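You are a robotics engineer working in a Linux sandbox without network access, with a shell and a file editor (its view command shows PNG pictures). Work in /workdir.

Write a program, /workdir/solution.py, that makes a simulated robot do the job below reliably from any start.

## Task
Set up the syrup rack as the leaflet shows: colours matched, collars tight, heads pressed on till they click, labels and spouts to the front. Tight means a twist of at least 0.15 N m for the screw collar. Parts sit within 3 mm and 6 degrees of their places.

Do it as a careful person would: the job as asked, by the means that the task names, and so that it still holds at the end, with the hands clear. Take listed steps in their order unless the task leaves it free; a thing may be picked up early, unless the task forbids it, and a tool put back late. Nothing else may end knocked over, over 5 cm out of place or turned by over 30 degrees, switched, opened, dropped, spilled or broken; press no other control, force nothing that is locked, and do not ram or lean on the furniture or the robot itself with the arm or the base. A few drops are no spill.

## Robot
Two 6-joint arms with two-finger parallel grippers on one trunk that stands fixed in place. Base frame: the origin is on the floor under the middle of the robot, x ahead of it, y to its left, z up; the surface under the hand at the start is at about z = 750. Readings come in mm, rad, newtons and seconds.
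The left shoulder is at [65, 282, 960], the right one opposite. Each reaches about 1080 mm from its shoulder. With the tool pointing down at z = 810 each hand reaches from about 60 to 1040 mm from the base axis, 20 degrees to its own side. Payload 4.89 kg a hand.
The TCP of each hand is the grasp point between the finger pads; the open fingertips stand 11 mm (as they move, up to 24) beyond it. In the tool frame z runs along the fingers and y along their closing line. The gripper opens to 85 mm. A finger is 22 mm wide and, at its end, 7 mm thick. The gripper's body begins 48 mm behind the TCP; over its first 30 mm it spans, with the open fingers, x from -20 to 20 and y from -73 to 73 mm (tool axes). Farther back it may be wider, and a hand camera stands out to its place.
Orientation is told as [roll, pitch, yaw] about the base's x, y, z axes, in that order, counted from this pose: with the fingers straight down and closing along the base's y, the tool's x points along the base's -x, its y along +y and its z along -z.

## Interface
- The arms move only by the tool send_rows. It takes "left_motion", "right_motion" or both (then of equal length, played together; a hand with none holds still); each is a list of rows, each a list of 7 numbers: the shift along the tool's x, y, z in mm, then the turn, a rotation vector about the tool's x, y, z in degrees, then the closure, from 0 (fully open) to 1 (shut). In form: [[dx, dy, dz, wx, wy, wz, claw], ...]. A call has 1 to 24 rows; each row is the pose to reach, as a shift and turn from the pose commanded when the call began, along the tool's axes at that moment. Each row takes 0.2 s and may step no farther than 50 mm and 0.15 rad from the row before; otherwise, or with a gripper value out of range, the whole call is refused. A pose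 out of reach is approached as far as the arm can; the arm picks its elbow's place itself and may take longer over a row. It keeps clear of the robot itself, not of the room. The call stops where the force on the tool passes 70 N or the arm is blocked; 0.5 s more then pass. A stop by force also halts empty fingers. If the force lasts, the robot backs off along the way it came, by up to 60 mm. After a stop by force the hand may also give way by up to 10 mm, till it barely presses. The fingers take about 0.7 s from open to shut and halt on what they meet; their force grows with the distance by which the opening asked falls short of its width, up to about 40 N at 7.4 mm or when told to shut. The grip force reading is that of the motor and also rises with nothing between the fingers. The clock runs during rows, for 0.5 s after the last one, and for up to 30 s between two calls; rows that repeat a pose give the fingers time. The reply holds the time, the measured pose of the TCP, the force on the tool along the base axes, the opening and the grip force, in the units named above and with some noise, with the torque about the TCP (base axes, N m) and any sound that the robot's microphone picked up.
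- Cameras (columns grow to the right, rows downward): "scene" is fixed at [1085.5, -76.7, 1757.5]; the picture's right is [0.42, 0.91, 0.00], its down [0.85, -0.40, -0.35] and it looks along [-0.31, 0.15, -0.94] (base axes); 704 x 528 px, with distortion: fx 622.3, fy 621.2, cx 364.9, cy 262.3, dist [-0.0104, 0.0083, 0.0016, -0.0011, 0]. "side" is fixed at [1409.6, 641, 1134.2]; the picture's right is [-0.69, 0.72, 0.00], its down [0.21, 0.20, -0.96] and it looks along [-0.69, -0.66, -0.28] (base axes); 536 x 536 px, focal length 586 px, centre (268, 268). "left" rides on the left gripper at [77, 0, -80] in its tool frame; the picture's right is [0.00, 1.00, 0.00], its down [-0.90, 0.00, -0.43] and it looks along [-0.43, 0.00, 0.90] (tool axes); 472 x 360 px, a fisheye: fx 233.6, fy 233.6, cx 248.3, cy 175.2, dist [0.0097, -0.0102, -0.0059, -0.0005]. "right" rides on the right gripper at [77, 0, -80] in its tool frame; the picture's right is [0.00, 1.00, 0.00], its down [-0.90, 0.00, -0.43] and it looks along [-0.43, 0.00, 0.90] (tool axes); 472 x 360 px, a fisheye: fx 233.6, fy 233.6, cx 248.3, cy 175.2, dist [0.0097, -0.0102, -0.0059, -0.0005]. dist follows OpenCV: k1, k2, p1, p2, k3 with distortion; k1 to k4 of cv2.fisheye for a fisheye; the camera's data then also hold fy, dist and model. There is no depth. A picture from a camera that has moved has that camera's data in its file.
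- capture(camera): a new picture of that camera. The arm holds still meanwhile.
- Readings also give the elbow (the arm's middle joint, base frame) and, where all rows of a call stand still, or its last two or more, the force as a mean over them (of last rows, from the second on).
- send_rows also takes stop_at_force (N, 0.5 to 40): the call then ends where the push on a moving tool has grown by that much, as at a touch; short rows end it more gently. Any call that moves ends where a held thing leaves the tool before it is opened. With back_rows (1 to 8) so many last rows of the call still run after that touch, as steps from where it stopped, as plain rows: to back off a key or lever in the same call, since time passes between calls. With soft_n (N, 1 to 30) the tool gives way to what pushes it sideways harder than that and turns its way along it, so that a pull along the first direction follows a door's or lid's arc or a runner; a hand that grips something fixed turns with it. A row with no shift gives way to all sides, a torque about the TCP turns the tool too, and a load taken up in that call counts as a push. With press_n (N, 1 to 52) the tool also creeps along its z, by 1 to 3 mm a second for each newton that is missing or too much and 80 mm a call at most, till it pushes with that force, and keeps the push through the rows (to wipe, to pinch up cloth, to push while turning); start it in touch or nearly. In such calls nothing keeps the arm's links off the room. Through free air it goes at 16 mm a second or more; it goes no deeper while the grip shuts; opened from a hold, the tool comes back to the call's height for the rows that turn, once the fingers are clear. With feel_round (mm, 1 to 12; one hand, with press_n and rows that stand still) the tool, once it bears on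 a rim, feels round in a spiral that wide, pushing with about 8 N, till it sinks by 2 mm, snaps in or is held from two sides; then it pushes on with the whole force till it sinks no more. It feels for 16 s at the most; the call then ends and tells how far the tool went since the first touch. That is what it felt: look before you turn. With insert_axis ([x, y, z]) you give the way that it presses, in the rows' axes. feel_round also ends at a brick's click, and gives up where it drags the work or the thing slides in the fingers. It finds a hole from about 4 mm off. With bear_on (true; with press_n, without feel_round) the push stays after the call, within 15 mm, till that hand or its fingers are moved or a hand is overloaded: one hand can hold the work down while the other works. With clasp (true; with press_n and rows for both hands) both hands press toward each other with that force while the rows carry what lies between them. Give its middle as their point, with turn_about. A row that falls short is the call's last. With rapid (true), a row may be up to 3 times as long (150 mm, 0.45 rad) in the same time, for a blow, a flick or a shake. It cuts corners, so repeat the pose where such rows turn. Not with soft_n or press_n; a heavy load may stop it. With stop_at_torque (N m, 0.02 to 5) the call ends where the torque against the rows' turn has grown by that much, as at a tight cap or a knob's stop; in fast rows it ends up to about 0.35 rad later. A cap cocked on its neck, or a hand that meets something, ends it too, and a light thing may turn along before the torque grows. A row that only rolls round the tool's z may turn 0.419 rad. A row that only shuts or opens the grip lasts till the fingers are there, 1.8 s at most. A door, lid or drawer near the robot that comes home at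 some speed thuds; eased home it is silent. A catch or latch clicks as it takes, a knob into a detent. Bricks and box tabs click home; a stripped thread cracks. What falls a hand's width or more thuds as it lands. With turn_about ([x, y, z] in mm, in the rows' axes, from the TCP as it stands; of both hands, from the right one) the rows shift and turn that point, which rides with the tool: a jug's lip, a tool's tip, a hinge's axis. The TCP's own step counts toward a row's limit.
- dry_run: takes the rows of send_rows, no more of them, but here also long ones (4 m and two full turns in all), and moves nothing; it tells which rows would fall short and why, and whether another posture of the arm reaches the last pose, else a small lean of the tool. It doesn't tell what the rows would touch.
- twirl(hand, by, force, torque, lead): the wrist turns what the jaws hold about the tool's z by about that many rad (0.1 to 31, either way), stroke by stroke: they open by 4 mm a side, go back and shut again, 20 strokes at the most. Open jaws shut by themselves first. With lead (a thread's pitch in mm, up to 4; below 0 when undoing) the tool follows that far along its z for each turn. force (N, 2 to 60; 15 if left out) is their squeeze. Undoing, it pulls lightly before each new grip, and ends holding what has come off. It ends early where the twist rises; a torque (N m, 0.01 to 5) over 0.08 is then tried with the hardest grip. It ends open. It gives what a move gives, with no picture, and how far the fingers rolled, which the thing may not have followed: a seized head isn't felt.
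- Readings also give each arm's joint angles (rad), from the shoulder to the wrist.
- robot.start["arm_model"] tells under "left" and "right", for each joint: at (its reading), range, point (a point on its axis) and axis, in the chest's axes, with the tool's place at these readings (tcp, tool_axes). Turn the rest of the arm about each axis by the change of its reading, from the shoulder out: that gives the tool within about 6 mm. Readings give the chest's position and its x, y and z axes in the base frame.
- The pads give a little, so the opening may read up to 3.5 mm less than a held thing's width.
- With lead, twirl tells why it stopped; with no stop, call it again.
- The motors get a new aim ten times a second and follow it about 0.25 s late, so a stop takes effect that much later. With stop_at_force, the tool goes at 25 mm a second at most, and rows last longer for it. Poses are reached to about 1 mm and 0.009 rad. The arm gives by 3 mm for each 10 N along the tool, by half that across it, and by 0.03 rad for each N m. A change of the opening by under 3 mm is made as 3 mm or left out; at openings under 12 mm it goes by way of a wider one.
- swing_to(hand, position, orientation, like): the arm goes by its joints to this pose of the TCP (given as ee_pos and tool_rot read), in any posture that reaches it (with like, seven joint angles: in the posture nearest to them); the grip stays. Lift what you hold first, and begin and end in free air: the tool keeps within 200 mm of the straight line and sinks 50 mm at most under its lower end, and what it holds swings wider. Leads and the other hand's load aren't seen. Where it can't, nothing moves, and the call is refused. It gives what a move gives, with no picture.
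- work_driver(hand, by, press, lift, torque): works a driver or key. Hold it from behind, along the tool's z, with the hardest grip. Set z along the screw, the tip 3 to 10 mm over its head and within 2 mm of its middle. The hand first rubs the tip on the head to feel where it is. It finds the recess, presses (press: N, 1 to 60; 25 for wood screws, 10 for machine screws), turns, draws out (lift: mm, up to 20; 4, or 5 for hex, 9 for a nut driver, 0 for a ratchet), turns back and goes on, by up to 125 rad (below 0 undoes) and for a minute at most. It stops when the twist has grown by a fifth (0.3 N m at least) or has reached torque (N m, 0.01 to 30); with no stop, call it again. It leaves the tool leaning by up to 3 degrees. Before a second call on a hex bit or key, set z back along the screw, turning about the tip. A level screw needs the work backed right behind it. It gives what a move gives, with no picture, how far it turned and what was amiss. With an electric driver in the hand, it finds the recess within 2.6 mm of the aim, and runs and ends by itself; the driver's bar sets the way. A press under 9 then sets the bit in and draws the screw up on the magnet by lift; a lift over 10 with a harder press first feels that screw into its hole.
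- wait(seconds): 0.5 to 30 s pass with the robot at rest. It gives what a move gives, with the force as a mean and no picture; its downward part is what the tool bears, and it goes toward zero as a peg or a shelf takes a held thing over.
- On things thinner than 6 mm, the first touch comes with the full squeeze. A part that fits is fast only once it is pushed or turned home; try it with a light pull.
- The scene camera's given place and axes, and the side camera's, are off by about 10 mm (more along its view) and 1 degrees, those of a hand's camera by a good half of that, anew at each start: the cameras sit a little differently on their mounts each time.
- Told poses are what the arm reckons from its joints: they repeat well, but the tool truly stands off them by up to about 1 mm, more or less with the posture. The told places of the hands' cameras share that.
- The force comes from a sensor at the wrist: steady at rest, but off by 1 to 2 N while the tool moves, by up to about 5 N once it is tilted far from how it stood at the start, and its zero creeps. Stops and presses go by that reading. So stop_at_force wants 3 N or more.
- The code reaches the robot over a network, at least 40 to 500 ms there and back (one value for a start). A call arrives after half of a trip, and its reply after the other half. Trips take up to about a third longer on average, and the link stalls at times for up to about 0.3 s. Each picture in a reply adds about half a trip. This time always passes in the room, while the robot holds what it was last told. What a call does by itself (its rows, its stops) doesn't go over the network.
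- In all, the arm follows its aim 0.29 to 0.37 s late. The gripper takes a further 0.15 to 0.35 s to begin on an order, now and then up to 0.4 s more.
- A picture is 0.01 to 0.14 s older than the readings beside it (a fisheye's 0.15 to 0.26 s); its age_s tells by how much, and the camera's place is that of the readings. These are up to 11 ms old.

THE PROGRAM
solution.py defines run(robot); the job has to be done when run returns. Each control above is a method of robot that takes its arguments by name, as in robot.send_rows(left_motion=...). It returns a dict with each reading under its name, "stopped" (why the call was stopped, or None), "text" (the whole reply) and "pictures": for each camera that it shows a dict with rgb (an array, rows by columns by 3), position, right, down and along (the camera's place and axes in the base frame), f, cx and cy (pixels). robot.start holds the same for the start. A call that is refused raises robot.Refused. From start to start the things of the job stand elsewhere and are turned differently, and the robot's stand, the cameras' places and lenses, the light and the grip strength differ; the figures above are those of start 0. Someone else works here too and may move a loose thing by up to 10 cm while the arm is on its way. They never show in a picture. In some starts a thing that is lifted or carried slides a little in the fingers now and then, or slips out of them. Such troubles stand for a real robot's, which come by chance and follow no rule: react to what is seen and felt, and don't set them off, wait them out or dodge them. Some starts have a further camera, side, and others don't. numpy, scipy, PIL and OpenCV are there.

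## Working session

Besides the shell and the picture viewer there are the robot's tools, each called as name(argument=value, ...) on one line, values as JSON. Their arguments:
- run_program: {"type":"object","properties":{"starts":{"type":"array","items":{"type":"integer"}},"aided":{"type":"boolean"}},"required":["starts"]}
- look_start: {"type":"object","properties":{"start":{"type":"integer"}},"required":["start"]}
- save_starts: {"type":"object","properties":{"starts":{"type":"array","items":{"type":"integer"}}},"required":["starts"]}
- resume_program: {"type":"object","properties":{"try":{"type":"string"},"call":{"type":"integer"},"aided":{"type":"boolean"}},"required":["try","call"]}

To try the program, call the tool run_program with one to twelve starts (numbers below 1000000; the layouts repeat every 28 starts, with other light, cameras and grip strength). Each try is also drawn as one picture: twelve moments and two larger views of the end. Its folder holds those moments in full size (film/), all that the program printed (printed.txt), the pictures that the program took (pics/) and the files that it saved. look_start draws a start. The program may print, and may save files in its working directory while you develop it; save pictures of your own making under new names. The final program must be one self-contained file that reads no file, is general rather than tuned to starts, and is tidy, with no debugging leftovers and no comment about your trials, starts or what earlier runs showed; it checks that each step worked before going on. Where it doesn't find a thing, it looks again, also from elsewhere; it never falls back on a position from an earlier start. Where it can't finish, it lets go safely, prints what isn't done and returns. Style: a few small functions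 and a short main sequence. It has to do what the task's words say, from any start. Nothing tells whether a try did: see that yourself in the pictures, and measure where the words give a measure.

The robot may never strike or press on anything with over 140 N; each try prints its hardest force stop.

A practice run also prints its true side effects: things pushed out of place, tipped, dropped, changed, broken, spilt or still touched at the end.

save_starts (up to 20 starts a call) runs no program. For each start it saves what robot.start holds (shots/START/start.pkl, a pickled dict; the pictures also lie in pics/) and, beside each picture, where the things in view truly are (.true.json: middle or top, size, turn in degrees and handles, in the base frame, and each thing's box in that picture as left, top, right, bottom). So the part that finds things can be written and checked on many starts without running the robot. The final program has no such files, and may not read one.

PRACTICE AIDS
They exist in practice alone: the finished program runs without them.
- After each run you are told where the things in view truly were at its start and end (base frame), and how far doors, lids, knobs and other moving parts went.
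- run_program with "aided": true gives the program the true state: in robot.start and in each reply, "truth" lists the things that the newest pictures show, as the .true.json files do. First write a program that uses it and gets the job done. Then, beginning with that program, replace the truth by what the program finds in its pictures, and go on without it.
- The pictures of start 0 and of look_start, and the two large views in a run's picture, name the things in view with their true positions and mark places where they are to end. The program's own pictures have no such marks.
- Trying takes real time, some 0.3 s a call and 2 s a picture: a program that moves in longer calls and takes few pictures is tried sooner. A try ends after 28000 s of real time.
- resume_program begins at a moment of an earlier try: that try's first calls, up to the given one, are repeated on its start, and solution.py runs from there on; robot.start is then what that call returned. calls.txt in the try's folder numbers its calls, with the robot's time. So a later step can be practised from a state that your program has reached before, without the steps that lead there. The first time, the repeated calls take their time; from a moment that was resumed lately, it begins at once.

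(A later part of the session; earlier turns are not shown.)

View /tmp/m3007.png

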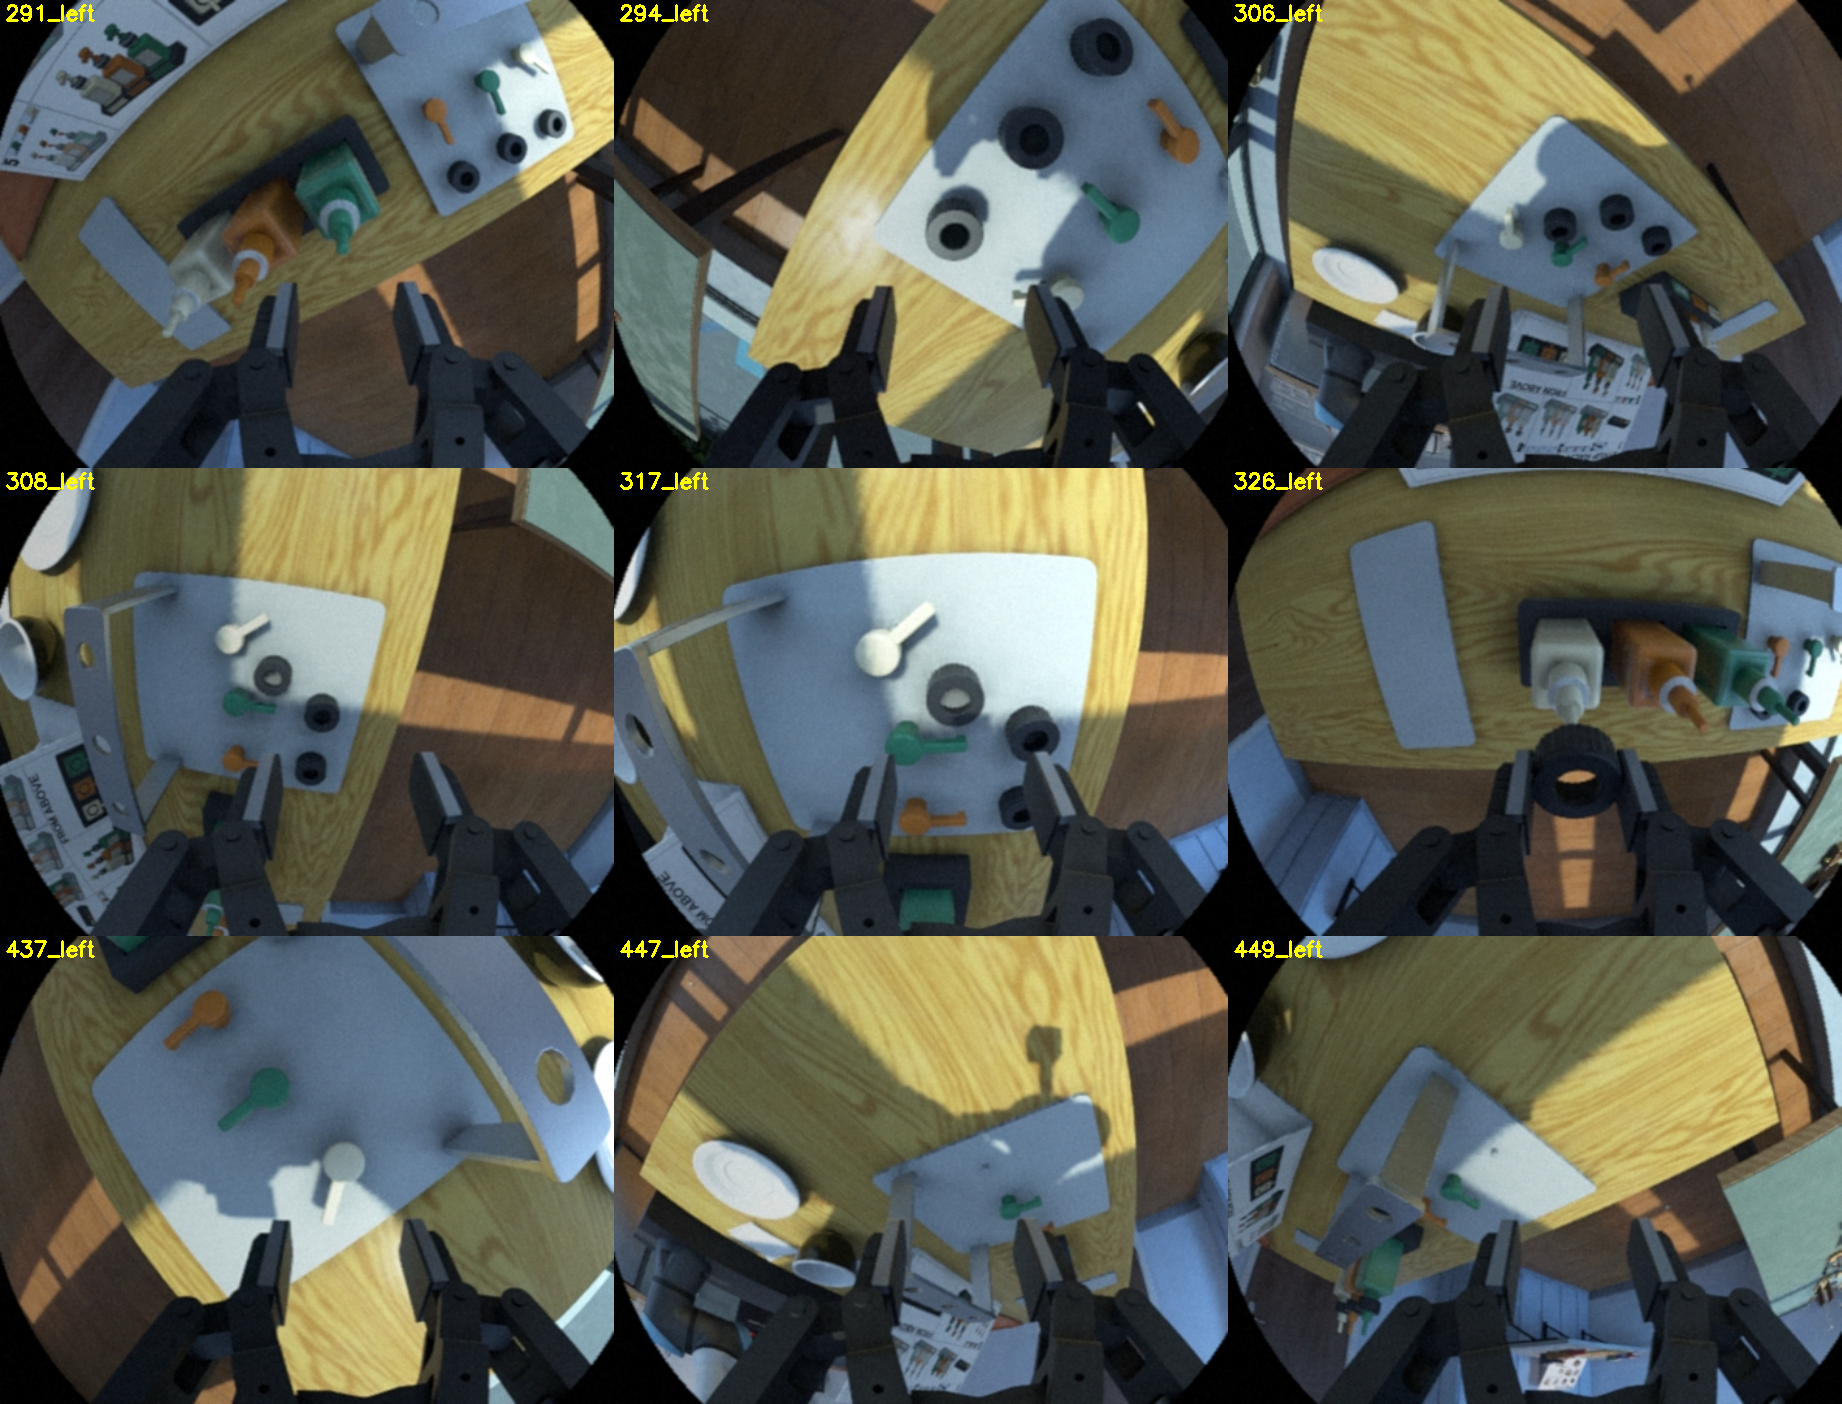

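run_program(starts=[3014,3015,3016,3017,3018,3019,3020,3021,3022,3023,3024,3025])

```text
start 3014: the program ran to its end; ended at 1165 s after 425 calls; force stops 0; side effects: none; picture: runs/036_start3014/film.png
truly, at the start (base frame, mm): syrup rack middle [713.0, 69.0, 768.0], turned -178.0 degrees; vanilla flask middle [753.0, -283.0, 825.0], turned 85.0 degrees; cream pump middle [645.0, 260.0, 840.0], turned 90.0 degrees; caramel flask middle [594.0, -263.0, 825.0], turned 66.0 degrees; orange pump middle [645.0, 332.0, 840.0], turned 90.0 degrees; mint flask middle [725.0, -200.0, 825.0], turned 9.0 degrees; green pump middle [645.0, 188.0, 840.0], turned 90.0 degrees; screw collar middle [815.0, 188.0, 766.0], turned 90.0 degrees; cream pump head middle [746.0, 345.0, 768.0], turned -130.0 degrees; screw collar middle [815.0, 260.0, 766.0], turned 90.0 degrees; orange pump head middle [759.0, 193.0, 768.0], turned 145.0 degrees; screw collar middle [811.0, 319.0, 766.0], turned -33.0 degrees; green pump head middle [735.0, 266.0, 768.0], turned -142.0 degrees; leaflet middle [440.0, 0.0, 883.0], turned 90.0 degrees; coffee cup middle [416.0, 288.0, 784.0], turned 175.0 degrees; saucer middle [460.0, 484.0, 761.0], turned -73.0 degrees
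truly, at the end (base frame, mm): syrup rack middle [713.0, 69.0, 768.0], turned -178.0 degrees; vanilla flask middle [784.0, 71.0, 827.0], turned -178.0 degrees; cream pump middle [785.0, 71.0, 858.0], turned -85.0 degrees; caramel flask middle [713.0, 69.0, 827.0], turned -177.0 degrees; orange pump middle [713.0, 69.0, 858.0], turned -73.0 degrees; mint flask middle [642.0, 66.0, 827.0], turned -178.0 degrees; green pump middle [642.0, 66.0, 858.0], turned -93.0 degrees; screw collar middle [642.0, 66.0, 892.0], turned 61.0 degrees; cream pump head middle [785.0, 85.0, 939.0], turned -180.0 degrees; screw collar middle [713.0, 69.0, 892.0], turned 79.0 degrees; orange pump head middle [713.0, 82.0, 939.0], turned -179.0 degrees; screw collar middle [784.0, 71.0, 892.0], turned -47.0 degrees; green pump head middle [641.0, 79.0, 939.0], turned -178.0 degrees; saucer middle [460.0, 484.0, 761.0], turned -73.0 degrees; wooden tray middle [372.0, -396.0, 757.0], turned 86.0 degrees; coffee cup middle [416.0, 288.0, 784.0], turned 175.0 degrees

start 3015: the program ran to its end; ended at 1023 s after 393 calls; force stops 0; side effects: none; picture: runs/036_start3015/film.png
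truly, at the start (base frame, mm): syrup rack middle [721.0, -2.0, 768.0], turned -47.0 degrees; vanilla flask middle [808.0, -230.0, 825.0], turned 87.0 degrees; cream pump middle [645.0, 260.0, 840.0], turned 90.0 degrees; caramel flask middle [665.0, -304.0, 825.0], turned 48.0 degrees; orange pump middle [645.0, 332.0, 840.0], turned 90.0 degrees; mint flask middle [788.0, -156.0, 785.0], turned 128.0 degrees; green pump middle [645.0, 188.0, 840.0], turned 90.0 degrees; screw collar middle [815.0, 188.0, 766.0], turned 90.0 degrees; cream pump head middle [744.0, 332.0, 768.0], turned 90.0 degrees; screw collar middle [815.0, 260.0, 766.0], turned 90.0 degrees; orange pump head middle [744.0, 188.0, 768.0], turned 90.0 degrees; screw collar middle [815.0, 332.0, 766.0], turned 90.0 degrees; green pump head middle [744.0, 260.0, 768.0], turned 90.0 degrees; leaflet middle [447.0, -19.0, 883.0], turned 89.0 degrees; narrow draining board middle [713.0, -261.0, 753.0], turned 86.0 degrees; wide draining board middle [730.0, 260.0, 814.0], turned 90.0 degrees
truly, at the end (base frame, mm): syrup rack middle [721.0, -2.0, 768.0], turned -47.0 degrees; vanilla flask middle [672.0, 50.0, 827.0], turned -47.0 degrees; cream pump middle [672.0, 50.0, 858.0], turned 36.0 degrees; caramel flask middle [722.0, -1.0, 827.0], turned -47.0 degrees; orange pump middle [721.0, -1.0, 858.0], turned 53.0 degrees; mint flask middle [769.0, -55.0, 827.0], turned -48.0 degrees; green pump middle [769.0, -56.0, 858.0], turned 41.0 degrees; screw collar middle [769.0, -55.0, 892.0], turned -165.0 degrees; cream pump head middle [662.0, 41.0, 939.0], turned -47.0 degrees; screw collar middle [722.0, -1.0, 892.0], turned -159.0 degrees; orange pump head middle [711.0, -10.0, 939.0],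 turned -49.0 degrees; screw collar middle [672.0, 50.0, 892.0], turned -150.0 degrees; green pump head middle [759.0, -65.0, 939.0], turned -47.0 degrees; saucer middle [421.0, 460.0, 761.0], turned -101.0 degrees; wooden tray middle [381.0, -410.0, 757.0], turned 88.0 degrees; coffee cup middle [452.0, 283.0, 784.0], turned -176.0 degrees

start 3016: the program ran to its end; ended at 1088 s after 430 calls; force stops 0; side effects: none; picture: runs/036_start3016/film.png
truly, at the start (base frame, mm): syrup rack middle [723.0, -64.0, 768.0], turned 129.0 degrees; vanilla flask middle [707.0, -260.0, 825.0], turned 13.0 degrees; cream pump middle [645.0, 210.0, 840.0], turned 90.0 degrees; caramel flask middle [607.0, -272.0, 825.0], turned 95.0 degrees; orange pump middle [645.0, 282.0, 840.0], turned 90.0 degrees; mint flask middle [697.0, -336.0, 825.0], turned -115.0 degrees; green pump middle [645.0, 138.0, 840.0], turned 90.0 degrees; screw collar middle [815.0, 138.0, 766.0], turned 90.0 degrees; cream pump head middle [744.0, 282.0, 768.0], turned 90.0 degrees; screw collar middle [815.0, 210.0, 766.0], turned 90.0 degrees; orange pump head middle [747.0, 150.0, 768.0], turned -137.0 degrees; screw collar middle [815.0, 282.0, 766.0], turned 90.0 degrees; green pump head middle [744.0, 210.0, 768.0], turned 90.0 degrees; coffee cup middle [416.0, 238.0, 784.0], turned 175.0 degrees; leaflet middle [440.0, -50.0, 883.0], turned 90.0 degrees; wide draining board middle [730.0, 210.0, 814.0], turned 90.0 degrees
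truly, at the end (base frame, mm): syrup rack middle [683.0, -50.0, 768.0], turned 129.0 degrees; vanilla flask middle [729.0, -106.0, 827.0], turned 129.0 degrees; cream pump middle [729.0, -105.0, 858.0], turned -94.0 degrees; caramel flask middle [684.0, -50.0, 827.0], turned 129.0 degrees; orange pump middle [684.0, -50.0, 858.0], turned -129.0 degrees; mint flask middle [638.0, 5.0, 827.0], turned 129.0 degrees; green pump middle [638.0, 6.0, 858.0], turned -147.0 degrees; screw collar middle [638.0, 5.0, 892.0], turned 23.0 degrees; cream pump head middle [739.0, -96.0, 939.0], turned 130.0 degrees; screw collar middle [684.0, -50.0, 892.0], turned 21.0 degrees; orange pump head middle [695.0, -41.0, 939.0], turned 128.0 degrees; screw collar middle [729.0, -106.0, 892.0], turned 34.0 degrees; green pump head middle [649.0, 14.0, 939.0], turned 129.0 degrees; wooden tray middle [383.0, -461.0, 757.0], turned 94.0 degrees; saucer middle [415.0, 404.0, 761.0], turned -80.0 degrees; coffee cup middle [416.0, 238.0, 784.0], turned 175.0 degrees

start 3017: the program ran to its end; ended at 1284 s after 470 calls; force stops 0; side effects: none; picture: runs/036_start3017/film.png
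truly, at the start (base frame, mm): syrup rack middle [727.0, -102.0, 768.0], turned 73.0 degrees; vanilla flask middle [899.0, -345.0, 825.0], turned -172.0 degrees; cream pump middle [695.0, 160.0, 840.0], turned 90.0 degrees; caramel flask middle [718.0, -310.0, 825.0], turned 132.0 degrees; orange pump middle [695.0, 232.0, 840.0], turned 90.0 degrees; mint flask middle [801.0, -478.0, 775.0], turned -5.0 degrees; green pump middle [695.0, 88.0, 840.0], turned 90.0 degrees; screw collar middle [865.0, 88.0, 766.0], turned 90.0 degrees; cream pump head middle [804.0, 217.0, 768.0], turned 36.0 degrees; screw collar middle [865.0, 160.0, 766.0], turned 90.0 degrees; orange pump head middle [794.0, 88.0, 768.0], turned 90.0 degrees; screw collar middle [865.0, 232.0, 766.0], turned 90.0 degrees; green pump head middle [794.0, 160.0, 768.0], turned 90.0 degrees; coffee cup middle [452.0, 192.0, 784.0], turned -177.0 degrees; leaflet middle [515.0, -119.0, 883.0], turned 89.0 degrees; wide draining board middle [780.0, 160.0, 814.0], turned 90.0 degrees
truly, at the end (base frame, mm): syrup rack middle [720.0, -94.0, 768.0], turned 61.0 degrees; vanilla flask middle [685.0, -157.0, 827.0], turned 60.0 degrees; cream pump middle [685.0, -158.0, 858.0], turned 157.0 degrees; caramel flask middle [720.0, -94.0, 827.0], turned 60.0 degrees; orange pump middle [719.0, -95.0, 858.0], turned 138.0 degrees; mint flask middle [755.0, -32.0, 827.0], turned 60.0 degrees; green pump middle [755.0, -32.0, 858.0], turned 148.0 degrees; screw collar middle [755.0, -32.0, 892.0], turned -34.0 degrees; cream pump head middle [697.0, -164.0, 939.0], turned 61.0 degrees; screw collar middle [685.0, -157.0, 892.0], turned -48.0 degrees; orange pump head middle [732.0, -101.0, 939.0], turned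 63.0 degrees; screw collar middle [720.0, -94.0, 892.0], turned -48.0 degrees; green pump head middle [767.0, -38.0, 939.0], turned 61.0 degrees; wooden tray middle [476.0, -525.0, 757.0], turned 93.0 degrees; saucer middle [554.0, 370.0, 761.0], turned -93.0 degrees
Setback: the fingers did not get the green flask.

start 3018: the program ran to its end; ended at 1138 s after 447 calls; force stops 0; side effects: none; picture: runs/036_start3018/film.png
truly, at the start (base frame, mm): syrup rack middle [783.0, 89.0, 768.0], turned 107.0 degrees; vanilla flask middle [922.0, -157.0, 825.0], turned -92.0 degrees; cream pump middle [745.0, 360.0, 840.0], turned 90.0 degrees; caramel flask middle [678.0, -278.0, 775.0], turned 91.0 degrees; orange pump middle [745.0, 432.0, 840.0], turned 90.0 degrees; mint flask middle [771.0, -41.0, 808.0], turned -25.0 degrees; green pump middle [745.0, 288.0, 840.0], turned 90.0 degrees; screw collar middle [915.0, 288.0, 766.0], turned 90.0 degrees; cream pump head middle [856.0, 455.0, 768.0], turned 127.0 degrees; screw collar middle [915.0, 360.0, 766.0], turned 90.0 degrees; orange pump head middle [844.0, 288.0, 768.0], turned 90.0 degrees; screw collar middle [915.0, 432.0, 766.0], turned 90.0 degrees; green pump head middle [844.0, 360.0, 768.0], turned 90.0 degrees; coffee cup middle [531.0, 389.0, 784.0], turned 177.0 degrees; wide draining board middle [830.0, 360.0, 814.0], turned 90.0 degrees; saucer middle [544.0, 541.0, 761.0], turned -88.0 degrees
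truly, at the end (base frame, mm): syrup rack middle [758.0, 66.0, 768.0], turned 107.0 degrees; vanilla flask middle [779.0, -3.0, 827.0], turned 108.0 degrees; cream pump middle [779.0, -3.0, 858.0], turned -115.0 degrees; caramel flask middle [758.0, 65.0, 827.0], turned 107.0 degrees; orange pump middle [758.0, 65.0, 858.0], turned -166.0 degrees; mint flask middle [737.0, 135.0, 827.0], turned 108.0 degrees; green pump middle [737.0, 135.0, 858.0], turned 165.0 degrees; screw collar middle [737.0, 135.0, 892.0], turned -3.0 degrees; cream pump head middle [792.0, 1.0, 939.0], turned 105.0 degrees; screw collar middle [758.0, 65.0, 892.0], turned 7.0 degrees; orange pump head middle [771.0, 69.0, 939.0], turned 106.0 degrees; screw collar middle [779.0, -3.0, 892.0], turned -2.0 degrees; green pump head middle [750.0, 140.0, 939.0], turned 108.0 degrees; cloth napkin middle [385.0, 429.0, 752.0], its own corners [[336.0, 490.0, 751.0], [330.0, 476.0, 753.0], [335.0, 478.0, 753.0], [336.0, 483.0, 755.0]], 28% lying open; coffee cup middle [531.0, 389.0, 784.0], turned 177.0 degrees; saucer middle [544.0, 541.0, 761.0], turned -88.0 degrees
Setback: the cream head slipped out of the fingers.

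start 3019: the program ran to its end; ended at 1357 s after 469 calls; force stops 0; side effects: none; picture: runs/036_start3019/film.png
truly, at the start (base frame, mm): syrup rack middle [785.0, -12.0, 768.0], turned -161.0 degrees; vanilla flask middle [959.0, -439.0, 775.0], turned -84.0 degrees; cream pump middle [745.0, 210.0, 840.0], turned 90.0 degrees; caramel flask middle [729.0, -143.0, 787.0], turned 104.0 degrees; orange pump middle [745.0, 282.0, 840.0], turned 90.0 degrees; mint flask middle [879.0, -341.0, 825.0], turned -165.0 degrees; green pump middle [745.0, 138.0, 840.0], turned 90.0 degrees; screw collar middle [915.0, 138.0, 766.0], turned 90.0 degrees; cream pump head middle [844.0, 282.0, 768.0], turned 90.0 degrees; screw collar middle [915.0, 210.0, 766.0], turned 90.0 degrees; orange pump head middle [844.0, 138.0, 768.0], turned 90.0 degrees; screw collar middle [915.0, 282.0, 766.0], turned 90.0 degrees; green pump head middle [844.0, 210.0, 768.0], turned 90.0 degrees; coffee cup middle [506.0, 240.0, 784.0], turned -180.0 degrees; leaflet middle [540.0, -50.0, 883.0], turned 90.0 degrees; saucer middle [530.0, 423.0, 761.0], turned -83.0 degrees
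truly, at the end (base frame, mm): syrup rack middle [751.0, -28.0, 768.0], turned -131.0 degrees; vanilla flask middle [799.0, 26.0, 827.0], turned -130.0 degrees; cream pump middle [799.0, 27.0, 858.0], turned 65.0 degrees; caramel flask middle [752.0, -28.0, 827.0], turned -131.0 degrees; orange pump middle [752.0, -28.0, 858.0], turned -43.0 degrees; mint flask middle [704.0, -83.0, 827.0], turned -130.0 degrees; green pump middle [704.0, -83.0, 858.0], turned 4.0 degrees; screw collar middle [799.0, 26.0, 892.0], turned 118.0 degrees; cream pump head middle [789.0, 36.0, 939.0], turned -131.0 degrees; screw collar middle [752.0, -28.0, 892.0], turned 129.0 degrees; orange pump head middle [741.0, -19.0, 939.0], turned -132.0 degrees; screw collar middle [704.0, -83.0, 892.0], turned 123.0 degrees; green pump head middle [694.0, -74.0, 939.0], turned -131.0 degrees; wooden tray middle [528.0, -475.0, 757.0], turned 89.0 degrees; saucer middle [530.0, 423.0, 761.0], turned -83.0 degrees; cloth napkin middle [385.0, 279.0, 752.0], its own corners [[336.0, 340.0, 751.0], [330.0, 326.0, 753.0], [335.0, 328.0, 753.0], [336.0, 333.0, 755.0]], 28% lying open
Setback: the orange pump is not where it was.

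start 3020: the program ran to its end; ended at 1163 s after 476 calls; force stops 0; side effects: none; picture: runs/036_start3020/film.png
truly, at the start (base frame, mm): syrup rack middle [731.0, -18.0, 768.0], turned -166.0 degrees; vanilla flask middle [663.0, -333.0, 825.0], turned 73.0 degrees; cream pump middle [695.0, 210.0, 840.0], turned 90.0 degrees; caramel flask middle [678.0, -228.0, 825.0], turned -143.0 degrees; orange pump middle [695.0, 282.0, 840.0], turned 90.0 degrees; mint flask middle [746.0, -311.0, 825.0], turned 77.0 degrees; green pump middle [695.0, 138.0, 840.0], turned 90.0 degrees; screw collar middle [865.0, 138.0, 766.0], turned 90.0 degrees; cream pump head middle [794.0, 282.0, 768.0], turned 90.0 degrees; screw collar middle [862.0, 195.0, 766.0], turned 171.0 degrees; orange pump head middle [805.0, 140.0, 768.0], turned 111.0 degrees; screw collar middle [865.0, 282.0, 766.0], turned 90.0 degrees; green pump head middle [793.0, 214.0, 768.0], turned -101.0 degrees; leaflet middle [490.0, -50.0, 883.0], turned 90.0 degrees; coffee cup middle [489.0, 236.0, 784.0], turned -176.0 degrees; saucer middle [463.0, 421.0, 761.0], turned -74.0 degrees
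truly, at the end (base frame, mm): syrup rack middle [731.0, -18.0, 768.0], turned -166.0 degrees; vanilla flask middle [801.0, 0.0, 827.0], turned -166.0 degrees; cream pump middle [801.0, 1.0, 858.0], turned -81.0 degrees; caramel flask middle [732.0, -19.0, 827.0], turned -165.0 degrees; orange pump middle [732.0, -19.0, 858.0], turned -80.0 degrees; mint flask middle [662.0, -35.0, 827.0], turned -167.0 degrees; green pump middle [662.0, -35.0, 858.0], turned -65.0 degrees; screw collar middle [662.0, -35.0, 892.0], turned 95.0 degrees; cream pump head middle [797.0, 14.0, 939.0], turned -163.0 degrees; screw collar middle [801.0, 0.0, 892.0], turned 172.0 degrees; orange pump head middle [729.0, -5.0, 939.0], turned -168.0 degrees; screw collar middle [732.0, -19.0, 892.0], turned 85.0 degrees; green pump head middle [659.0, -22.0, 939.0], turned -166.0 degrees; saucer middle [463.0, 421.0, 761.0], turned -74.0 degrees; wooden tray middle [466.0, -449.0, 757.0], turned 101.0 degrees
Setback: the fingers did not get the green head.
Setback: the green head has to be taken anew.

start 3021: the program ran to its end; ended at 1217 s after 445 calls; force stops 0; side effects: none; picture: runs/036_start3021/film.png
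truly, at the start (base frame, mm): syrup rack middle [725.0, -63.0, 768.0], turned -86.0 degrees; vanilla flask middle [847.0, -309.0, 825.0], turned 170.0 degrees; cream pump middle [645.0, 210.0, 840.0], turned 90.0 degrees; caramel flask middle [620.0, -149.0, 775.0], turned -161.0 degrees; orange pump middle [645.0, 282.0, 840.0], turned 90.0 degrees; mint flask middle [769.0, -344.0, 825.0], turned 175.0 degrees; green pump middle [645.0, 138.0, 840.0], turned 90.0 degrees; screw collar middle [815.0, 138.0, 766.0], turned 90.0 degrees; cream pump head middle [744.0, 282.0, 768.0], turned 90.0 degrees; screw collar middle [815.0, 210.0, 766.0], turned 90.0 degrees; orange pump head middle [744.0, 138.0, 768.0], turned 90.0 degrees; screw collar middle [834.0, 290.0, 766.0], turned 129.0 degrees; green pump head middle [744.0, 210.0, 768.0], turned 90.0 degrees; coffee cup middle [426.0, 241.0, 784.0], turned -179.0 degrees; wide draining board middle [730.0, 210.0, 814.0], turned 90.0 degrees; leaflet middle [481.0, -85.0, 883.0], turned 88.0 degrees
truly, at the end (base frame, mm): syrup rack middle [709.0, -45.0, 768.0], turned -86.0 degrees; vanilla flask middle [704.0, 26.0, 827.0], turned -85.0 degrees; cream pump middle [704.0, 25.0, 858.0], turned 3.0 degrees; caramel flask middle [710.0, -46.0, 827.0], turned -86.0 degrees; orange pump middle [709.0, -45.0, 858.0], turned -2.0 degrees; mint flask middle [714.0, -118.0, 827.0], turned -86.0 degrees; green pump middle [715.0, -119.0, 858.0], turned 64.0 degrees; screw collar middle [714.0, -118.0, 892.0], turned 160.0 degrees; cream pump head middle [690.0, 25.0, 939.0], turned -87.0 degrees; screw collar middle [710.0, -46.0, 892.0], turned 174.0 degrees; orange pump head middle [696.0, -46.0, 939.0], turned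 -85.0 degrees; screw collar middle [704.0, 26.0, 892.0], turned -160.0 degrees; green pump head middle [701.0, -119.0, 939.0], turned -89.0 degrees; wooden tray middle [400.0, -470.0, 757.0], turned 90.0 degrees; saucer middle [506.0, 440.0, 761.0], turned -96.0 degrees; coffee cup middle [426.0, 241.0, 784.0], turned -179.0 degrees
Setback: the orange pump is not where it was.

start 3022: the program ran to its end; ended at 1053 s after 370 calls; force stops 0; side effects: none; picture: runs/036_start3022/film.png
truly, at the start (base frame, mm): syrup rack middle [799.0, -11.0, 768.0], turned 82.0 degrees; vanilla flask middle [826.0, -286.0, 825.0], turned 17.0 degrees; cream pump middle [695.0, 260.0, 840.0], turned 90.0 degrees; caramel flask middle [630.0, -96.0, 775.0], turned 7.0 degrees; orange pump middle [695.0, 332.0, 840.0], turned 90.0 degrees; mint flask middle [779.0, -204.0, 825.0], turned 36.0 degrees; green pump middle [695.0, 188.0, 840.0], turned 90.0 degrees; screw collar middle [865.0, 188.0, 766.0], turned 90.0 degrees; cream pump head middle [796.0, 329.0, 768.0], turned -10.0 degrees; screw collar middle [865.0, 260.0, 766.0], turned 90.0 degrees; orange pump head middle [794.0, 188.0, 768.0], turned 90.0 degrees; screw collar middle [865.0, 332.0, 766.0], turned 90.0 degrees; green pump head middle [794.0, 260.0, 768.0], turned 90.0 degrees; leaflet middle [497.0, -39.0, 883.0], turned 90.0 degrees; saucer middle [492.0, 455.0, 761.0], turned -100.0 degrees; coffee cup middle [441.0, 287.0, 784.0], turned -174.0 degrees
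truly, at the end (base frame, mm): syrup rack middle [767.0, -5.0, 768.0], turned 77.0 degrees; vanilla flask middle [750.0, -75.0, 827.0], turned 77.0 degrees; cream pump middle [750.0, -75.0, 858.0], turned -78.0 degrees; caramel flask middle [768.0, -4.0, 827.0], turned 79.0 degrees; orange pump middle [767.0, -5.0, 858.0], turned 151.0 degrees; mint flask middle [784.0, 65.0, 827.0], turned 77.0 degrees; green pump middle [783.0, 66.0, 858.0], turned 161.0 degrees; screw collar middle [784.0, 65.0, 892.0], turned -35.0 degrees; cream pump head middle [763.0, -79.0, 939.0], turned 75.0 degrees; screw collar middle [750.0, -75.0, 892.0], turned -30.0 degrees; orange pump head middle [781.0, -8.0, 939.0], turned 76.0 degrees; screw collar middle [768.0, -4.0, 892.0], turned -34.0 degrees; green pump head middle [797.0, 62.0, 939.0], turned 76.0 degrees; saucer middle [492.0, 455.0, 761.0], turned -100.0 degrees; wooden tray middle [442.0, -425.0, 757.0], turned 93.0 degrees; coffee cup middle [441.0, 287.0, 784.0], turned -174.0 degrees

start 3023: the program ran to its end; ended at 1224 s after 409 calls; force stops 0; side effects: none; picture: runs/036_start3023/film.png
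truly, at the start (base frame, mm): syrup rack middle [694.0, 0.0, 768.0], turned -58.0 degrees; vanilla flask middle [788.0, -241.0, 825.0], turned 62.0 degrees; cream pump middle [645.0, 260.0, 840.0], turned 90.0 degrees; caramel flask middle [528.0, -320.0, 785.0], turned -54.0 degrees; orange pump middle [645.0, 332.0, 840.0], turned 90.0 degrees; mint flask middle [672.0, -191.0, 825.0], turned -76.0 degrees; green pump middle [645.0, 188.0, 840.0], turned 90.0 degrees; screw collar middle [827.0, 200.0, 766.0], turned 77.0 degrees; cream pump head middle [744.0, 332.0, 768.0], turned 90.0 degrees; screw collar middle [815.0, 260.0, 766.0], turned 90.0 degrees; orange pump head middle [744.0, 188.0, 768.0], turned 90.0 degrees; screw collar middle [831.0, 323.0, 766.0], turned -67.0 degrees; green pump head middle [744.0, 260.0, 768.0], turned 90.0 degrees; wide draining board middle [730.0, 260.0, 814.0], turned 90.0 degrees; narrow draining board middle [724.0, -201.0, 753.0], turned 95.0 degrees; coffee cup middle [475.0, 280.0, 784.0], turned 180.0 degrees
truly, at the end (base frame, mm): syrup rack middle [694.0, 0.0, 768.0], turned -58.0 degrees; vanilla flask middle [655.0, 61.0, 827.0], turned -57.0 degrees; cream pump middle [655.0, 60.0, 858.0], turned 41.0 degrees; caramel flask middle [694.0, 1.0, 827.0], turned -57.0 degrees; orange pump middle [694.0, 1.0, 858.0], turned 38.0 degrees; mint flask middle [732.0, -61.0, 827.0], turned -57.0 degrees; green pump middle [732.0, -61.0, 858.0], turned 40.0 degrees; screw collar middle [732.0, -61.0, 892.0], turned 172.0 degrees; cream pump head middle [643.0, 53.0, 939.0], turned -58.0 degrees; screw collar middle [655.0, 61.0, 892.0], turned -171.0 degrees; orange pump head middle [682.0, -6.0, 939.0],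 turned -60.0 degrees; screw collar middle [694.0, 1.0, 892.0], turned 52.0 degrees; green pump head middle [720.0, -69.0, 939.0], turned -58.0 degrees; saucer middle [412.0, 454.0, 761.0], turned -100.0 degrees; wooden tray middle [396.0, -398.0, 757.0], turned 97.0 degrees; coffee cup middle [475.0, 280.0, 784.0], turned 180.0 degrees
Setback: the collar slipped out of the fingers.

start 3024: the program ran to its end; ended at 1094 s after 384 calls; force stops 0; side effects: none; picture: runs/036_start3024/film.png
truly, at the start (base frame, mm): syrup rack middle [838.0, -17.0, 768.0], turned 161.0 degrees; vanilla flask middle [895.0, -273.0, 825.0], turned 0.0 degrees; cream pump middle [745.0, 260.0, 840.0], turned 90.0 degrees; caramel flask middle [638.0, -237.0, 817.0], turned 85.0 degrees; orange pump middle [745.0, 332.0, 840.0], turned 90.0 degrees; mint flask middle [809.0, -236.0, 825.0], turned 16.0 degrees; green pump middle [745.0, 188.0, 840.0], turned 90.0 degrees; screw collar middle [915.0, 188.0, 766.0], turned 90.0 degrees; cream pump head middle [844.0, 332.0, 768.0], turned 90.0 degrees; screw collar middle [915.0, 260.0, 766.0], turned 90.0 degrees; orange pump head middle [844.0, 188.0, 768.0], turned 90.0 degrees; screw collar middle [915.0, 332.0, 766.0], turned 90.0 degrees; green pump head middle [844.0, 260.0, 768.0], turned 90.0 degrees; leaflet middle [546.0, -7.0, 883.0], turned 89.0 degrees; coffee cup middle [520.0, 289.0, 784.0], turned 178.0 degrees; saucer middle [564.0, 453.0, 761.0], turned -79.0 degrees
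truly, at the end (base frame, mm): syrup rack middle [767.0, -31.0, 768.0], turned -126.0 degrees; vanilla flask middle [810.0, 27.0, 827.0], turned -126.0 degrees; cream pump middle [810.0, 27.0, 858.0], turned 91.0 degrees; caramel flask middle [767.0, -31.0, 827.0], turned -125.0 degrees; orange pump middle [767.0, -31.0, 858.0], turned 73.0 degrees; mint flask middle [725.0, -89.0, 827.0], turned -125.0 degrees; green pump middle [726.0, -89.0, 858.0], turned -39.0 degrees; screw collar middle [725.0, -89.0, 892.0], turned 121.0 degrees; cream pump head middle [799.0, 35.0, 939.0], turned -124.0 degrees; screw collar middle [810.0, 27.0, 892.0], turned 136.0 degrees; orange pump head middle [756.0, -22.0, 939.0], turned -128.0 degrees; screw collar middle [767.0, -31.0, 892.0], turned 129.0 degrees; green pump head middle [714.0, -81.0, 939.0], turned -126.0 degrees; saucer middle [564.0, 453.0, 761.0], turned -79.0 degrees; wooden tray middle [518.0, -391.0, 757.0], turned 91.0 degrees; cloth napkin middle [385.0, 329.0, 752.0], its own corners [[336.0, 390.0, 751.0], [330.0, 376.0, 753.0], [335.0, 378.0, 753.0], [336.0, 383.0, 755.0]], 28% lying open

start 3025: the program ran to its end; ended at 945 s after 356 calls; force stops 0; side effects: none; picture: runs/036_start3025/film.png
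truly, at the start (base frame, mm): syrup rack middle [711.0, -7.0, 768.0], turned -96.0 degrees; vanilla flask middle [833.0, -225.0, 825.0], turned 63.0 degrees; cream pump middle [645.0, 260.0, 840.0], turned 90.0 degrees; caramel flask middle [610.0, -302.0, 825.0], turned 121.0 degrees; orange pump middle [645.0, 332.0, 840.0], turned 90.0 degrees; mint flask middle [721.0, -214.0, 825.0], turned -95.0 degrees; green pump middle [645.0, 188.0, 840.0], turned 90.0 degrees; screw collar middle [815.0, 188.0, 766.0], turned 90.0 degrees; cream pump head middle [744.0, 332.0, 768.0], turned 90.0 degrees; screw collar middle [815.0, 260.0, 766.0], turned 90.0 degrees; orange pump head middle [756.0, 185.0, 768.0], turned 7.0 degrees; screw collar middle [806.0, 320.0, 766.0], turned -72.0 degrees; green pump head middle [744.0, 260.0, 768.0], turned 90.0 degrees; coffee cup middle [473.0, 287.0, 784.0], turned -175.0 degrees; wide draining board middle [730.0, 260.0, 814.0], turned 90.0 degrees; saucer middle [432.0, 475.0, 761.0], turned -91.0 degrees
truly, at the end (base frame, mm): syrup rack middle [711.0, -7.0, 768.0], turned -96.0 degrees; vanilla flask middle [719.0, 65.0, 827.0], turned -94.0 degrees; cream pump middle [718.0, 64.0, 858.0], turned -4.0 degrees; caramel flask middle [711.0, -7.0, 827.0], turned -96.0 degrees; orange pump middle [711.0, -7.0, 858.0], turned 11.0 degrees; mint flask middle [704.0, -77.0, 827.0], turned -96.0 degrees; green pump middle [704.0, -78.0, 858.0], turned 25.0 degrees; screw collar middle [704.0, -77.0, 892.0], turned 154.0 degrees; cream pump head middle [705.0, 65.0, 939.0], turned -95.0 degrees; screw collar middle [711.0, -7.0, 892.0], turned 155.0 degrees; orange pump head middle [698.0, -5.0, 939.0], turned -97.0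 degrees; screw collar middle [719.0, 65.0, 892.0], turned 2.0 degrees; green pump head middle [690.0, -77.0, 939.0], turned -95.0 degrees; saucer middle [432.0, 475.0, 761.0], turned -91.0 degrees; wooden tray middle [415.0, -400.0, 757.0], turned 97.0 degrees; coffee cup middle [473.0, 287.0, 784.0], turned -175.0 degrees
```

run_program(starts=[3026,3027,3028,3029])

```text
start 3026: the program ran to its end; ended at 1066 s after 407 calls; force stops 0; side effects: none; picture: runs/037_start3026/film.png
truly, at the start (base frame, mm): syrup rack middle [725.0, 120.0, 768.0], turned -151.0 degrees; vanilla flask middle [718.0, -178.0, 825.0], turned 66.0 degrees; cream pump middle [645.0, 360.0, 840.0], turned 90.0 degrees; caramel flask middle [596.0, -136.0, 825.0], turned 58.0 degrees; orange pump middle [645.0, 432.0, 840.0], turned 90.0 degrees; mint flask middle [721.0, -88.0, 825.0], turned -16.0 degrees; green pump middle [645.0, 288.0, 840.0], turned 90.0 degrees; screw collar middle [815.0, 288.0, 766.0], turned 90.0 degrees; cream pump head middle [744.0, 432.0, 768.0], turned 90.0 degrees; screw collar middle [815.0, 360.0, 766.0], turned 90.0 degrees; orange pump head middle [744.0, 288.0, 768.0], turned 90.0 degrees; screw collar middle [815.0, 432.0, 766.0], turned 90.0 degrees; green pump head middle [741.0, 366.0, 768.0], turned -147.0 degrees; coffee cup middle [468.0, 383.0, 784.0], turned 177.0 degrees; leaflet middle [440.0, 100.0, 883.0], turned 90.0 degrees; saucer middle [486.0, 570.0, 761.0], turned -68.0 degrees
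truly, at the end (base frame, mm): syrup rack middle [676.0, 97.0, 768.0], turned -151.0 degrees; vanilla flask middle [739.0, 132.0, 827.0], turned -149.0 degrees; cream pump middle [739.0, 132.0, 858.0], turned -65.0 degrees; caramel flask middle [676.0, 97.0, 827.0], turned -150.0 degrees; orange pump middle [675.0, 97.0, 858.0], turned -51.0 degrees; mint flask middle [612.0, 63.0, 827.0], turned -150.0 degrees; green pump middle [612.0, 62.0, 858.0], turned -78.0 degrees; screw collar middle [612.0, 63.0, 892.0], turned 85.0 degrees; cream pump head middle [732.0, 144.0, 939.0], turned -151.0 degrees; screw collar middle [676.0, 97.0, 892.0], turned 101.0 degrees; orange pump head middle [669.0, 109.0, 939.0], turned -151.0 degrees; screw collar middle [739.0, 132.0, 892.0], turned 94.0 degrees; green pump head middle [606.0, 74.0, 939.0], turned -151.0 degrees; coffee cup middle [468.0, 383.0, 784.0], turned 177.0 degrees; saucer middle [486.0, 570.0, 761.0], turned -68.0 degrees; cloth napkin middle [285.0, 429.0, 752.0], its own corners [[236.0, 490.0, 751.0], [230.0, 476.0, 753.0], [235.0, 478.0, 753.0], [236.0, 483.0, 755.0]], 28% lying open

start 3027: the program ran to its end; ended at 1896 s after 638 calls; force stops 0; side effects: none; picture: runs/037_start3027/film.png
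truly, at the start (base frame, mm): syrup rack middle [769.0, -99.0, 768.0], turned 17.0 degrees; vanilla flask middle [817.0, -289.0, 825.0], turned 167.0 degrees; cream pump middle [695.0, 160.0, 840.0], turned 90.0 degrees; caramel flask middle [696.0, -479.0, 775.0], turned -88.0 degrees; orange pump middle [695.0, 232.0, 840.0], turned 90.0 degrees; mint flask middle [798.0, -487.0, 775.0], turned 98.0 degrees; green pump middle [695.0, 88.0, 840.0], turned 90.0 degrees; screw collar middle [865.0, 88.0, 766.0], turned 90.0 degrees; cream pump head middle [794.0, 232.0, 768.0], turned 90.0 degrees; screw collar middle [865.0, 160.0, 766.0], turned 90.0 degrees; orange pump head middle [794.0, 88.0, 768.0], turned 90.0 degrees; screw collar middle [865.0, 232.0, 766.0], turned 90.0 degrees; green pump head middle [804.0, 179.0, 768.0], turned 175.0 degrees; leaflet middle [503.0, -125.0, 883.0], turned 93.0 degrees; narrow draining board middle [780.0, -340.0, 753.0], turned 88.0 degrees; coffee cup middle [476.0, 185.0, 784.0], turned -175.0 degrees
truly, at the end (base frame, mm): syrup rack middle [731.0, -93.0, 768.0], turned 53.0 degrees; vanilla flask middle [687.0, -150.0, 827.0], turned 51.0 degrees; cream pump middle [687.0, -151.0, 858.0], turned 146.0 degrees; caramel flask middle [731.0, -94.0, 827.0], turned 53.0 degrees; orange pump middle [731.0, -94.0, 858.0], turned -92.0 degrees; mint flask middle [775.0, -37.0, 827.0], turned 54.0 degrees; green pump middle [774.0, -37.0, 858.0], turned 130.0 degrees; screw collar middle [731.0, -94.0, 892.0], turned 10.0 degrees; cream pump head middle [698.0, -159.0, 939.0], turned 53.0 degrees; screw collar middle [687.0, -150.0, 892.0], turned -50.0 degrees; orange pump head middle [742.0, -102.0, 939.0],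 turned 52.0 degrees; screw collar middle [775.0, -37.0, 892.0], turned -49.0 degrees; green pump head middle [785.0, -45.0, 939.0], turned 52.0 degrees; wooden tray middle [417.0, -513.0, 757.0], turned 93.0 degrees; saucer middle [523.0, 362.0, 761.0], turned -95.0 degrees
Setback: the green head slipped out of the fingers.
Setback: the green head has to be taken anew.
Setback: the green head has to be taken anew.
Setback: the green head has to be taken anew.
Setback: the green head has to be taken anew.
Setback: the green head has to be taken anew.
Setback: the fingers did not get the green head.
Setback: the green head has to be taken anew.
Setback: the green head slipped out of the fingers.
Setback: the green head has to be taken anew.

start 3028: the program ran to its end; ended at 937 s after 356 calls; force stops 0; side effects: none; picture: runs/037_start3028/film.png
truly, at the start (base frame, mm): syrup rack middle [692.0, -108.0, 768.0], turned -37.0 degrees; vanilla flask middle [745.0, -285.0, 825.0], turned -178.0 degrees; cream pump middle [645.0, 160.0, 840.0], turned 90.0 degrees; caramel flask middle [642.0, -283.0, 825.0], turned 25.0 degrees; orange pump middle [645.0, 232.0, 840.0], turned 90.0 degrees; mint flask middle [703.0, -366.0, 825.0], turned 64.0 degrees; green pump middle [645.0, 88.0, 840.0], turned 90.0 degrees; screw collar middle [815.0, 88.0, 766.0], turned 90.0 degrees; cream pump head middle [744.0, 232.0, 768.0], turned 90.0 degrees; screw collar middle [815.0, 160.0, 766.0], turned 90.0 degrees; orange pump head middle [741.0, 108.0, 768.0], turned -115.0 degrees; screw collar middle [820.0, 243.0, 766.0], turned -149.0 degrees; green pump head middle [744.0, 160.0, 768.0], turned 90.0 degrees; wide draining board middle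 [730.0, 160.0, 814.0], turned 90.0 degrees; narrow draining board middle [687.0, -313.0, 753.0], turned 90.0 degrees; saucer middle [445.0, 363.0, 761.0], turned -93.0 degrees
truly, at the end (base frame, mm): syrup rack middle [675.0, -60.0, 768.0], turned -19.0 degrees; vanilla flask middle [608.0, -38.0, 827.0], turned -18.0 degrees; cream pump middle [608.0, -38.0, 858.0], turned 77.0 degrees; caramel flask middle [675.0, -60.0, 827.0], turned -18.0 degrees; orange pump middle [676.0, -60.0, 858.0], turned 79.0 degrees; mint flask middle [743.0, -84.0, 827.0], turned -18.0 degrees; green pump middle [744.0, -83.0, 858.0], turned 84.0 degrees; screw collar middle [743.0, -84.0, 892.0], turned -128.0 degrees; cream pump head middle [604.0, -51.0, 939.0], turned -21.0 degrees; screw collar middle [675.0, -60.0, 892.0], turned -123.0 degrees; orange pump head middle [671.0, -73.0, 939.0], turned -19.0 degrees; screw collar middle [608.0, -38.0, 892.0], turned 1.0 degrees; green pump head middle [740.0, -96.0, 939.0], turned -19.0 degrees; wooden tray middle [402.0, -530.0, 757.0], turned 91.0 degrees; saucer middle [445.0, 363.0, 761.0], turned -93.0 degrees

start 3029: the program ran to its end; ended at 977 s after 374 calls; force stops 0; side effects: none; picture: runs/037_start3029/film.png
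truly, at the start (base frame, mm): syrup rack middle [710.0, -82.0, 768.0], turned -134.0 degrees; vanilla flask middle [848.0, -245.0, 825.0], turned 168.0 degrees; cream pump middle [645.0, 210.0, 840.0], turned 90.0 degrees; caramel flask middle [629.0, -342.0, 825.0], turned -99.0 degrees; orange pump middle [645.0, 282.0, 840.0], turned 90.0 degrees; mint flask middle [728.0, -276.0, 825.0], turned -17.0 degrees; green pump middle [645.0, 138.0, 840.0], turned 90.0 degrees; screw collar middle [815.0, 138.0, 766.0], turned 90.0 degrees; cream pump head middle [744.0, 282.0, 768.0], turned 90.0 degrees; screw collar middle [832.0, 209.0, 766.0], turned 12.0 degrees; orange pump head middle [744.0, 138.0, 768.0], turned 90.0 degrees; screw collar middle [815.0, 282.0, 766.0], turned 90.0 degrees; green pump head middle [718.0, 221.0, 768.0], turned 52.0 degrees; leaflet middle [455.0, -72.0, 883.0], turned 88.0 degrees; coffee cup middle [389.0, 236.0, 784.0], turned -176.0 degrees; narrow draining board middle [720.0, -290.0, 753.0], turned 90.0 degrees
truly, at the end (base frame, mm): syrup rack middle [710.0, -82.0, 768.0], turned -134.0 degrees; vanilla flask middle [760.0, -31.0, 827.0], turned -133.0 degrees; cream pump middle [760.0, -31.0, 858.0], turned -43.0 degrees; caramel flask middle [709.0, -82.0, 827.0], turned -133.0 degrees; orange pump middle [709.0, -82.0, 858.0], turned -43.0 degrees; mint flask middle [661.0, -134.0, 827.0], turned -133.0 degrees; green pump middle [660.0, -135.0, 858.0], turned -54.0 degrees; screw collar middle [661.0, -134.0, 892.0], turned 115.0 degrees; cream pump head middle [750.0, -21.0, 939.0], turned -134.0 degrees; screw collar middle [709.0, -82.0, 892.0], turned 38.0 degrees; orange pump head middle [699.0, -73.0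, 939.0], turned -134.0 degrees; screw collar middle [760.0, -31.0, 892.0], turned 131.0 degrees; green pump head middle [651.0, -125.0, 940.0], turned -135.0 degrees; wooden tray middle [381.0, -471.0, 757.0], turned 93.0 degrees; saucer middle [415.0, 428.0, 761.0], turned -83.0 degrees; coffee cup middle [389.0, 236.0, 784.0], turned -176.0 degrees
```

View /workdir/runs/036_start3022/film.png

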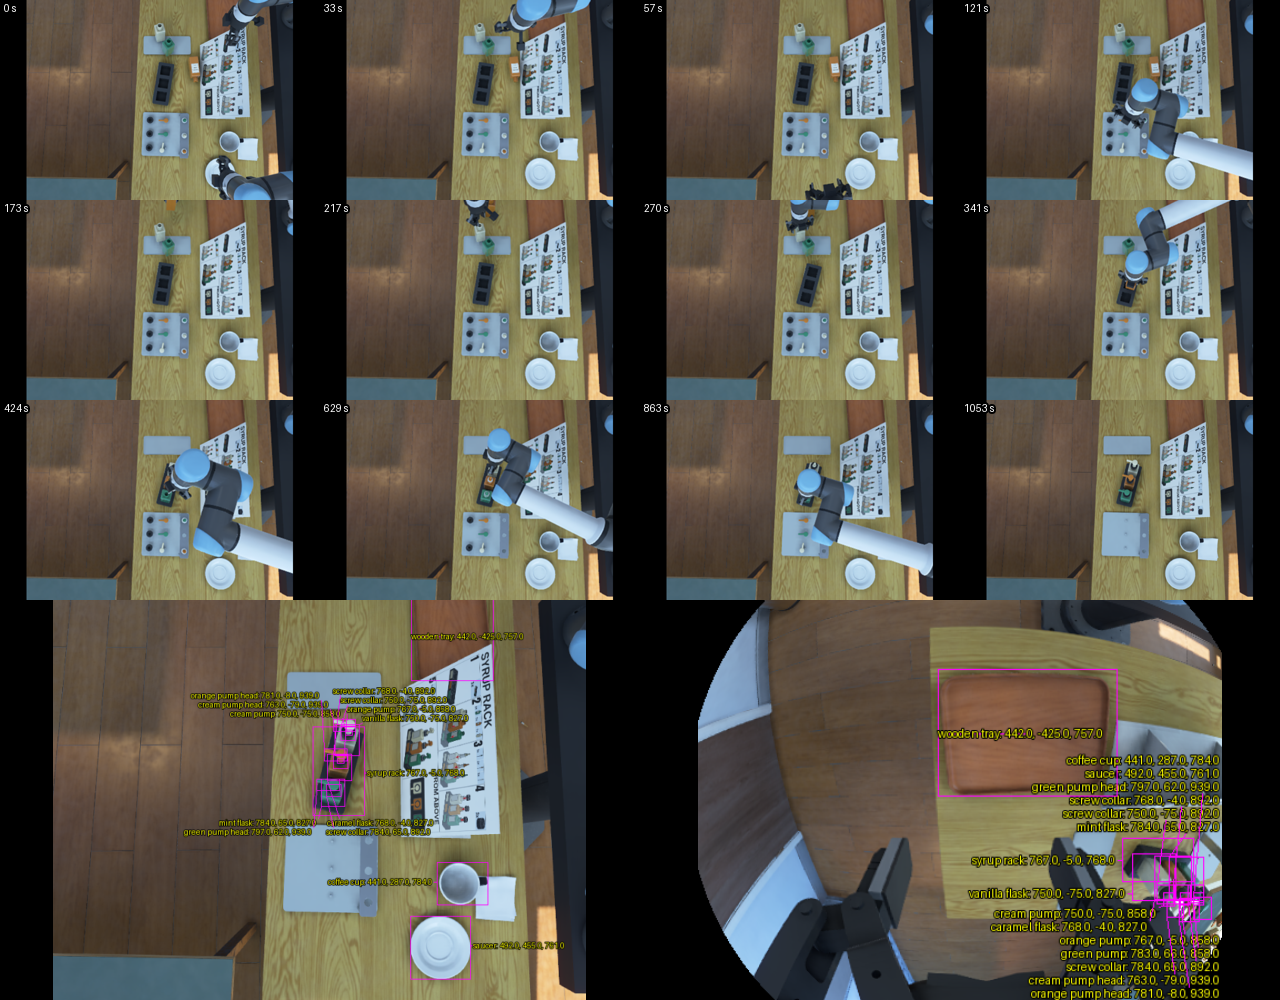

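```bash
cd /workdir && md5sum solution.py runs/03[567]_*/solution.py | cut -c1-32 | sort | uniq -c; ls -d runs/03[567]_* | wc -l; echo slips; grep -c 'slipped' runs/03[567]_*/printed.txt | grep -v ':0'; echo missed; grep -c 'did not get' runs/03[567]_*/printed.txt | grep -v ':0'; echo notdone; grep 'Not done' runs/03[567]_*/printed.txt
```

```text
     29 a7b3c87c297f2f2353678a0cf4b36fa1
28
slips
runs/035_start3003/printed.txt:2
runs/035_start3007/printed.txt:1
runs/035_start3012/printed.txt:1
runs/036_start3018/printed.txt:1
runs/036_start3023/printed.txt:1
runs/037_start3027/printed.txt:2
missed
runs/035_start3003/printed.txt:1
runs/035_start3007/printed.txt:1
runs/035_start3010/printed.txt:1
runs/036_start3017/printed.txt:1
runs/036_start3020/printed.txt:1
runs/037_start3027/printed.txt:1
notdone
runs/035_start3007/printed.txt:Not done: the cream set, from its head on.
```

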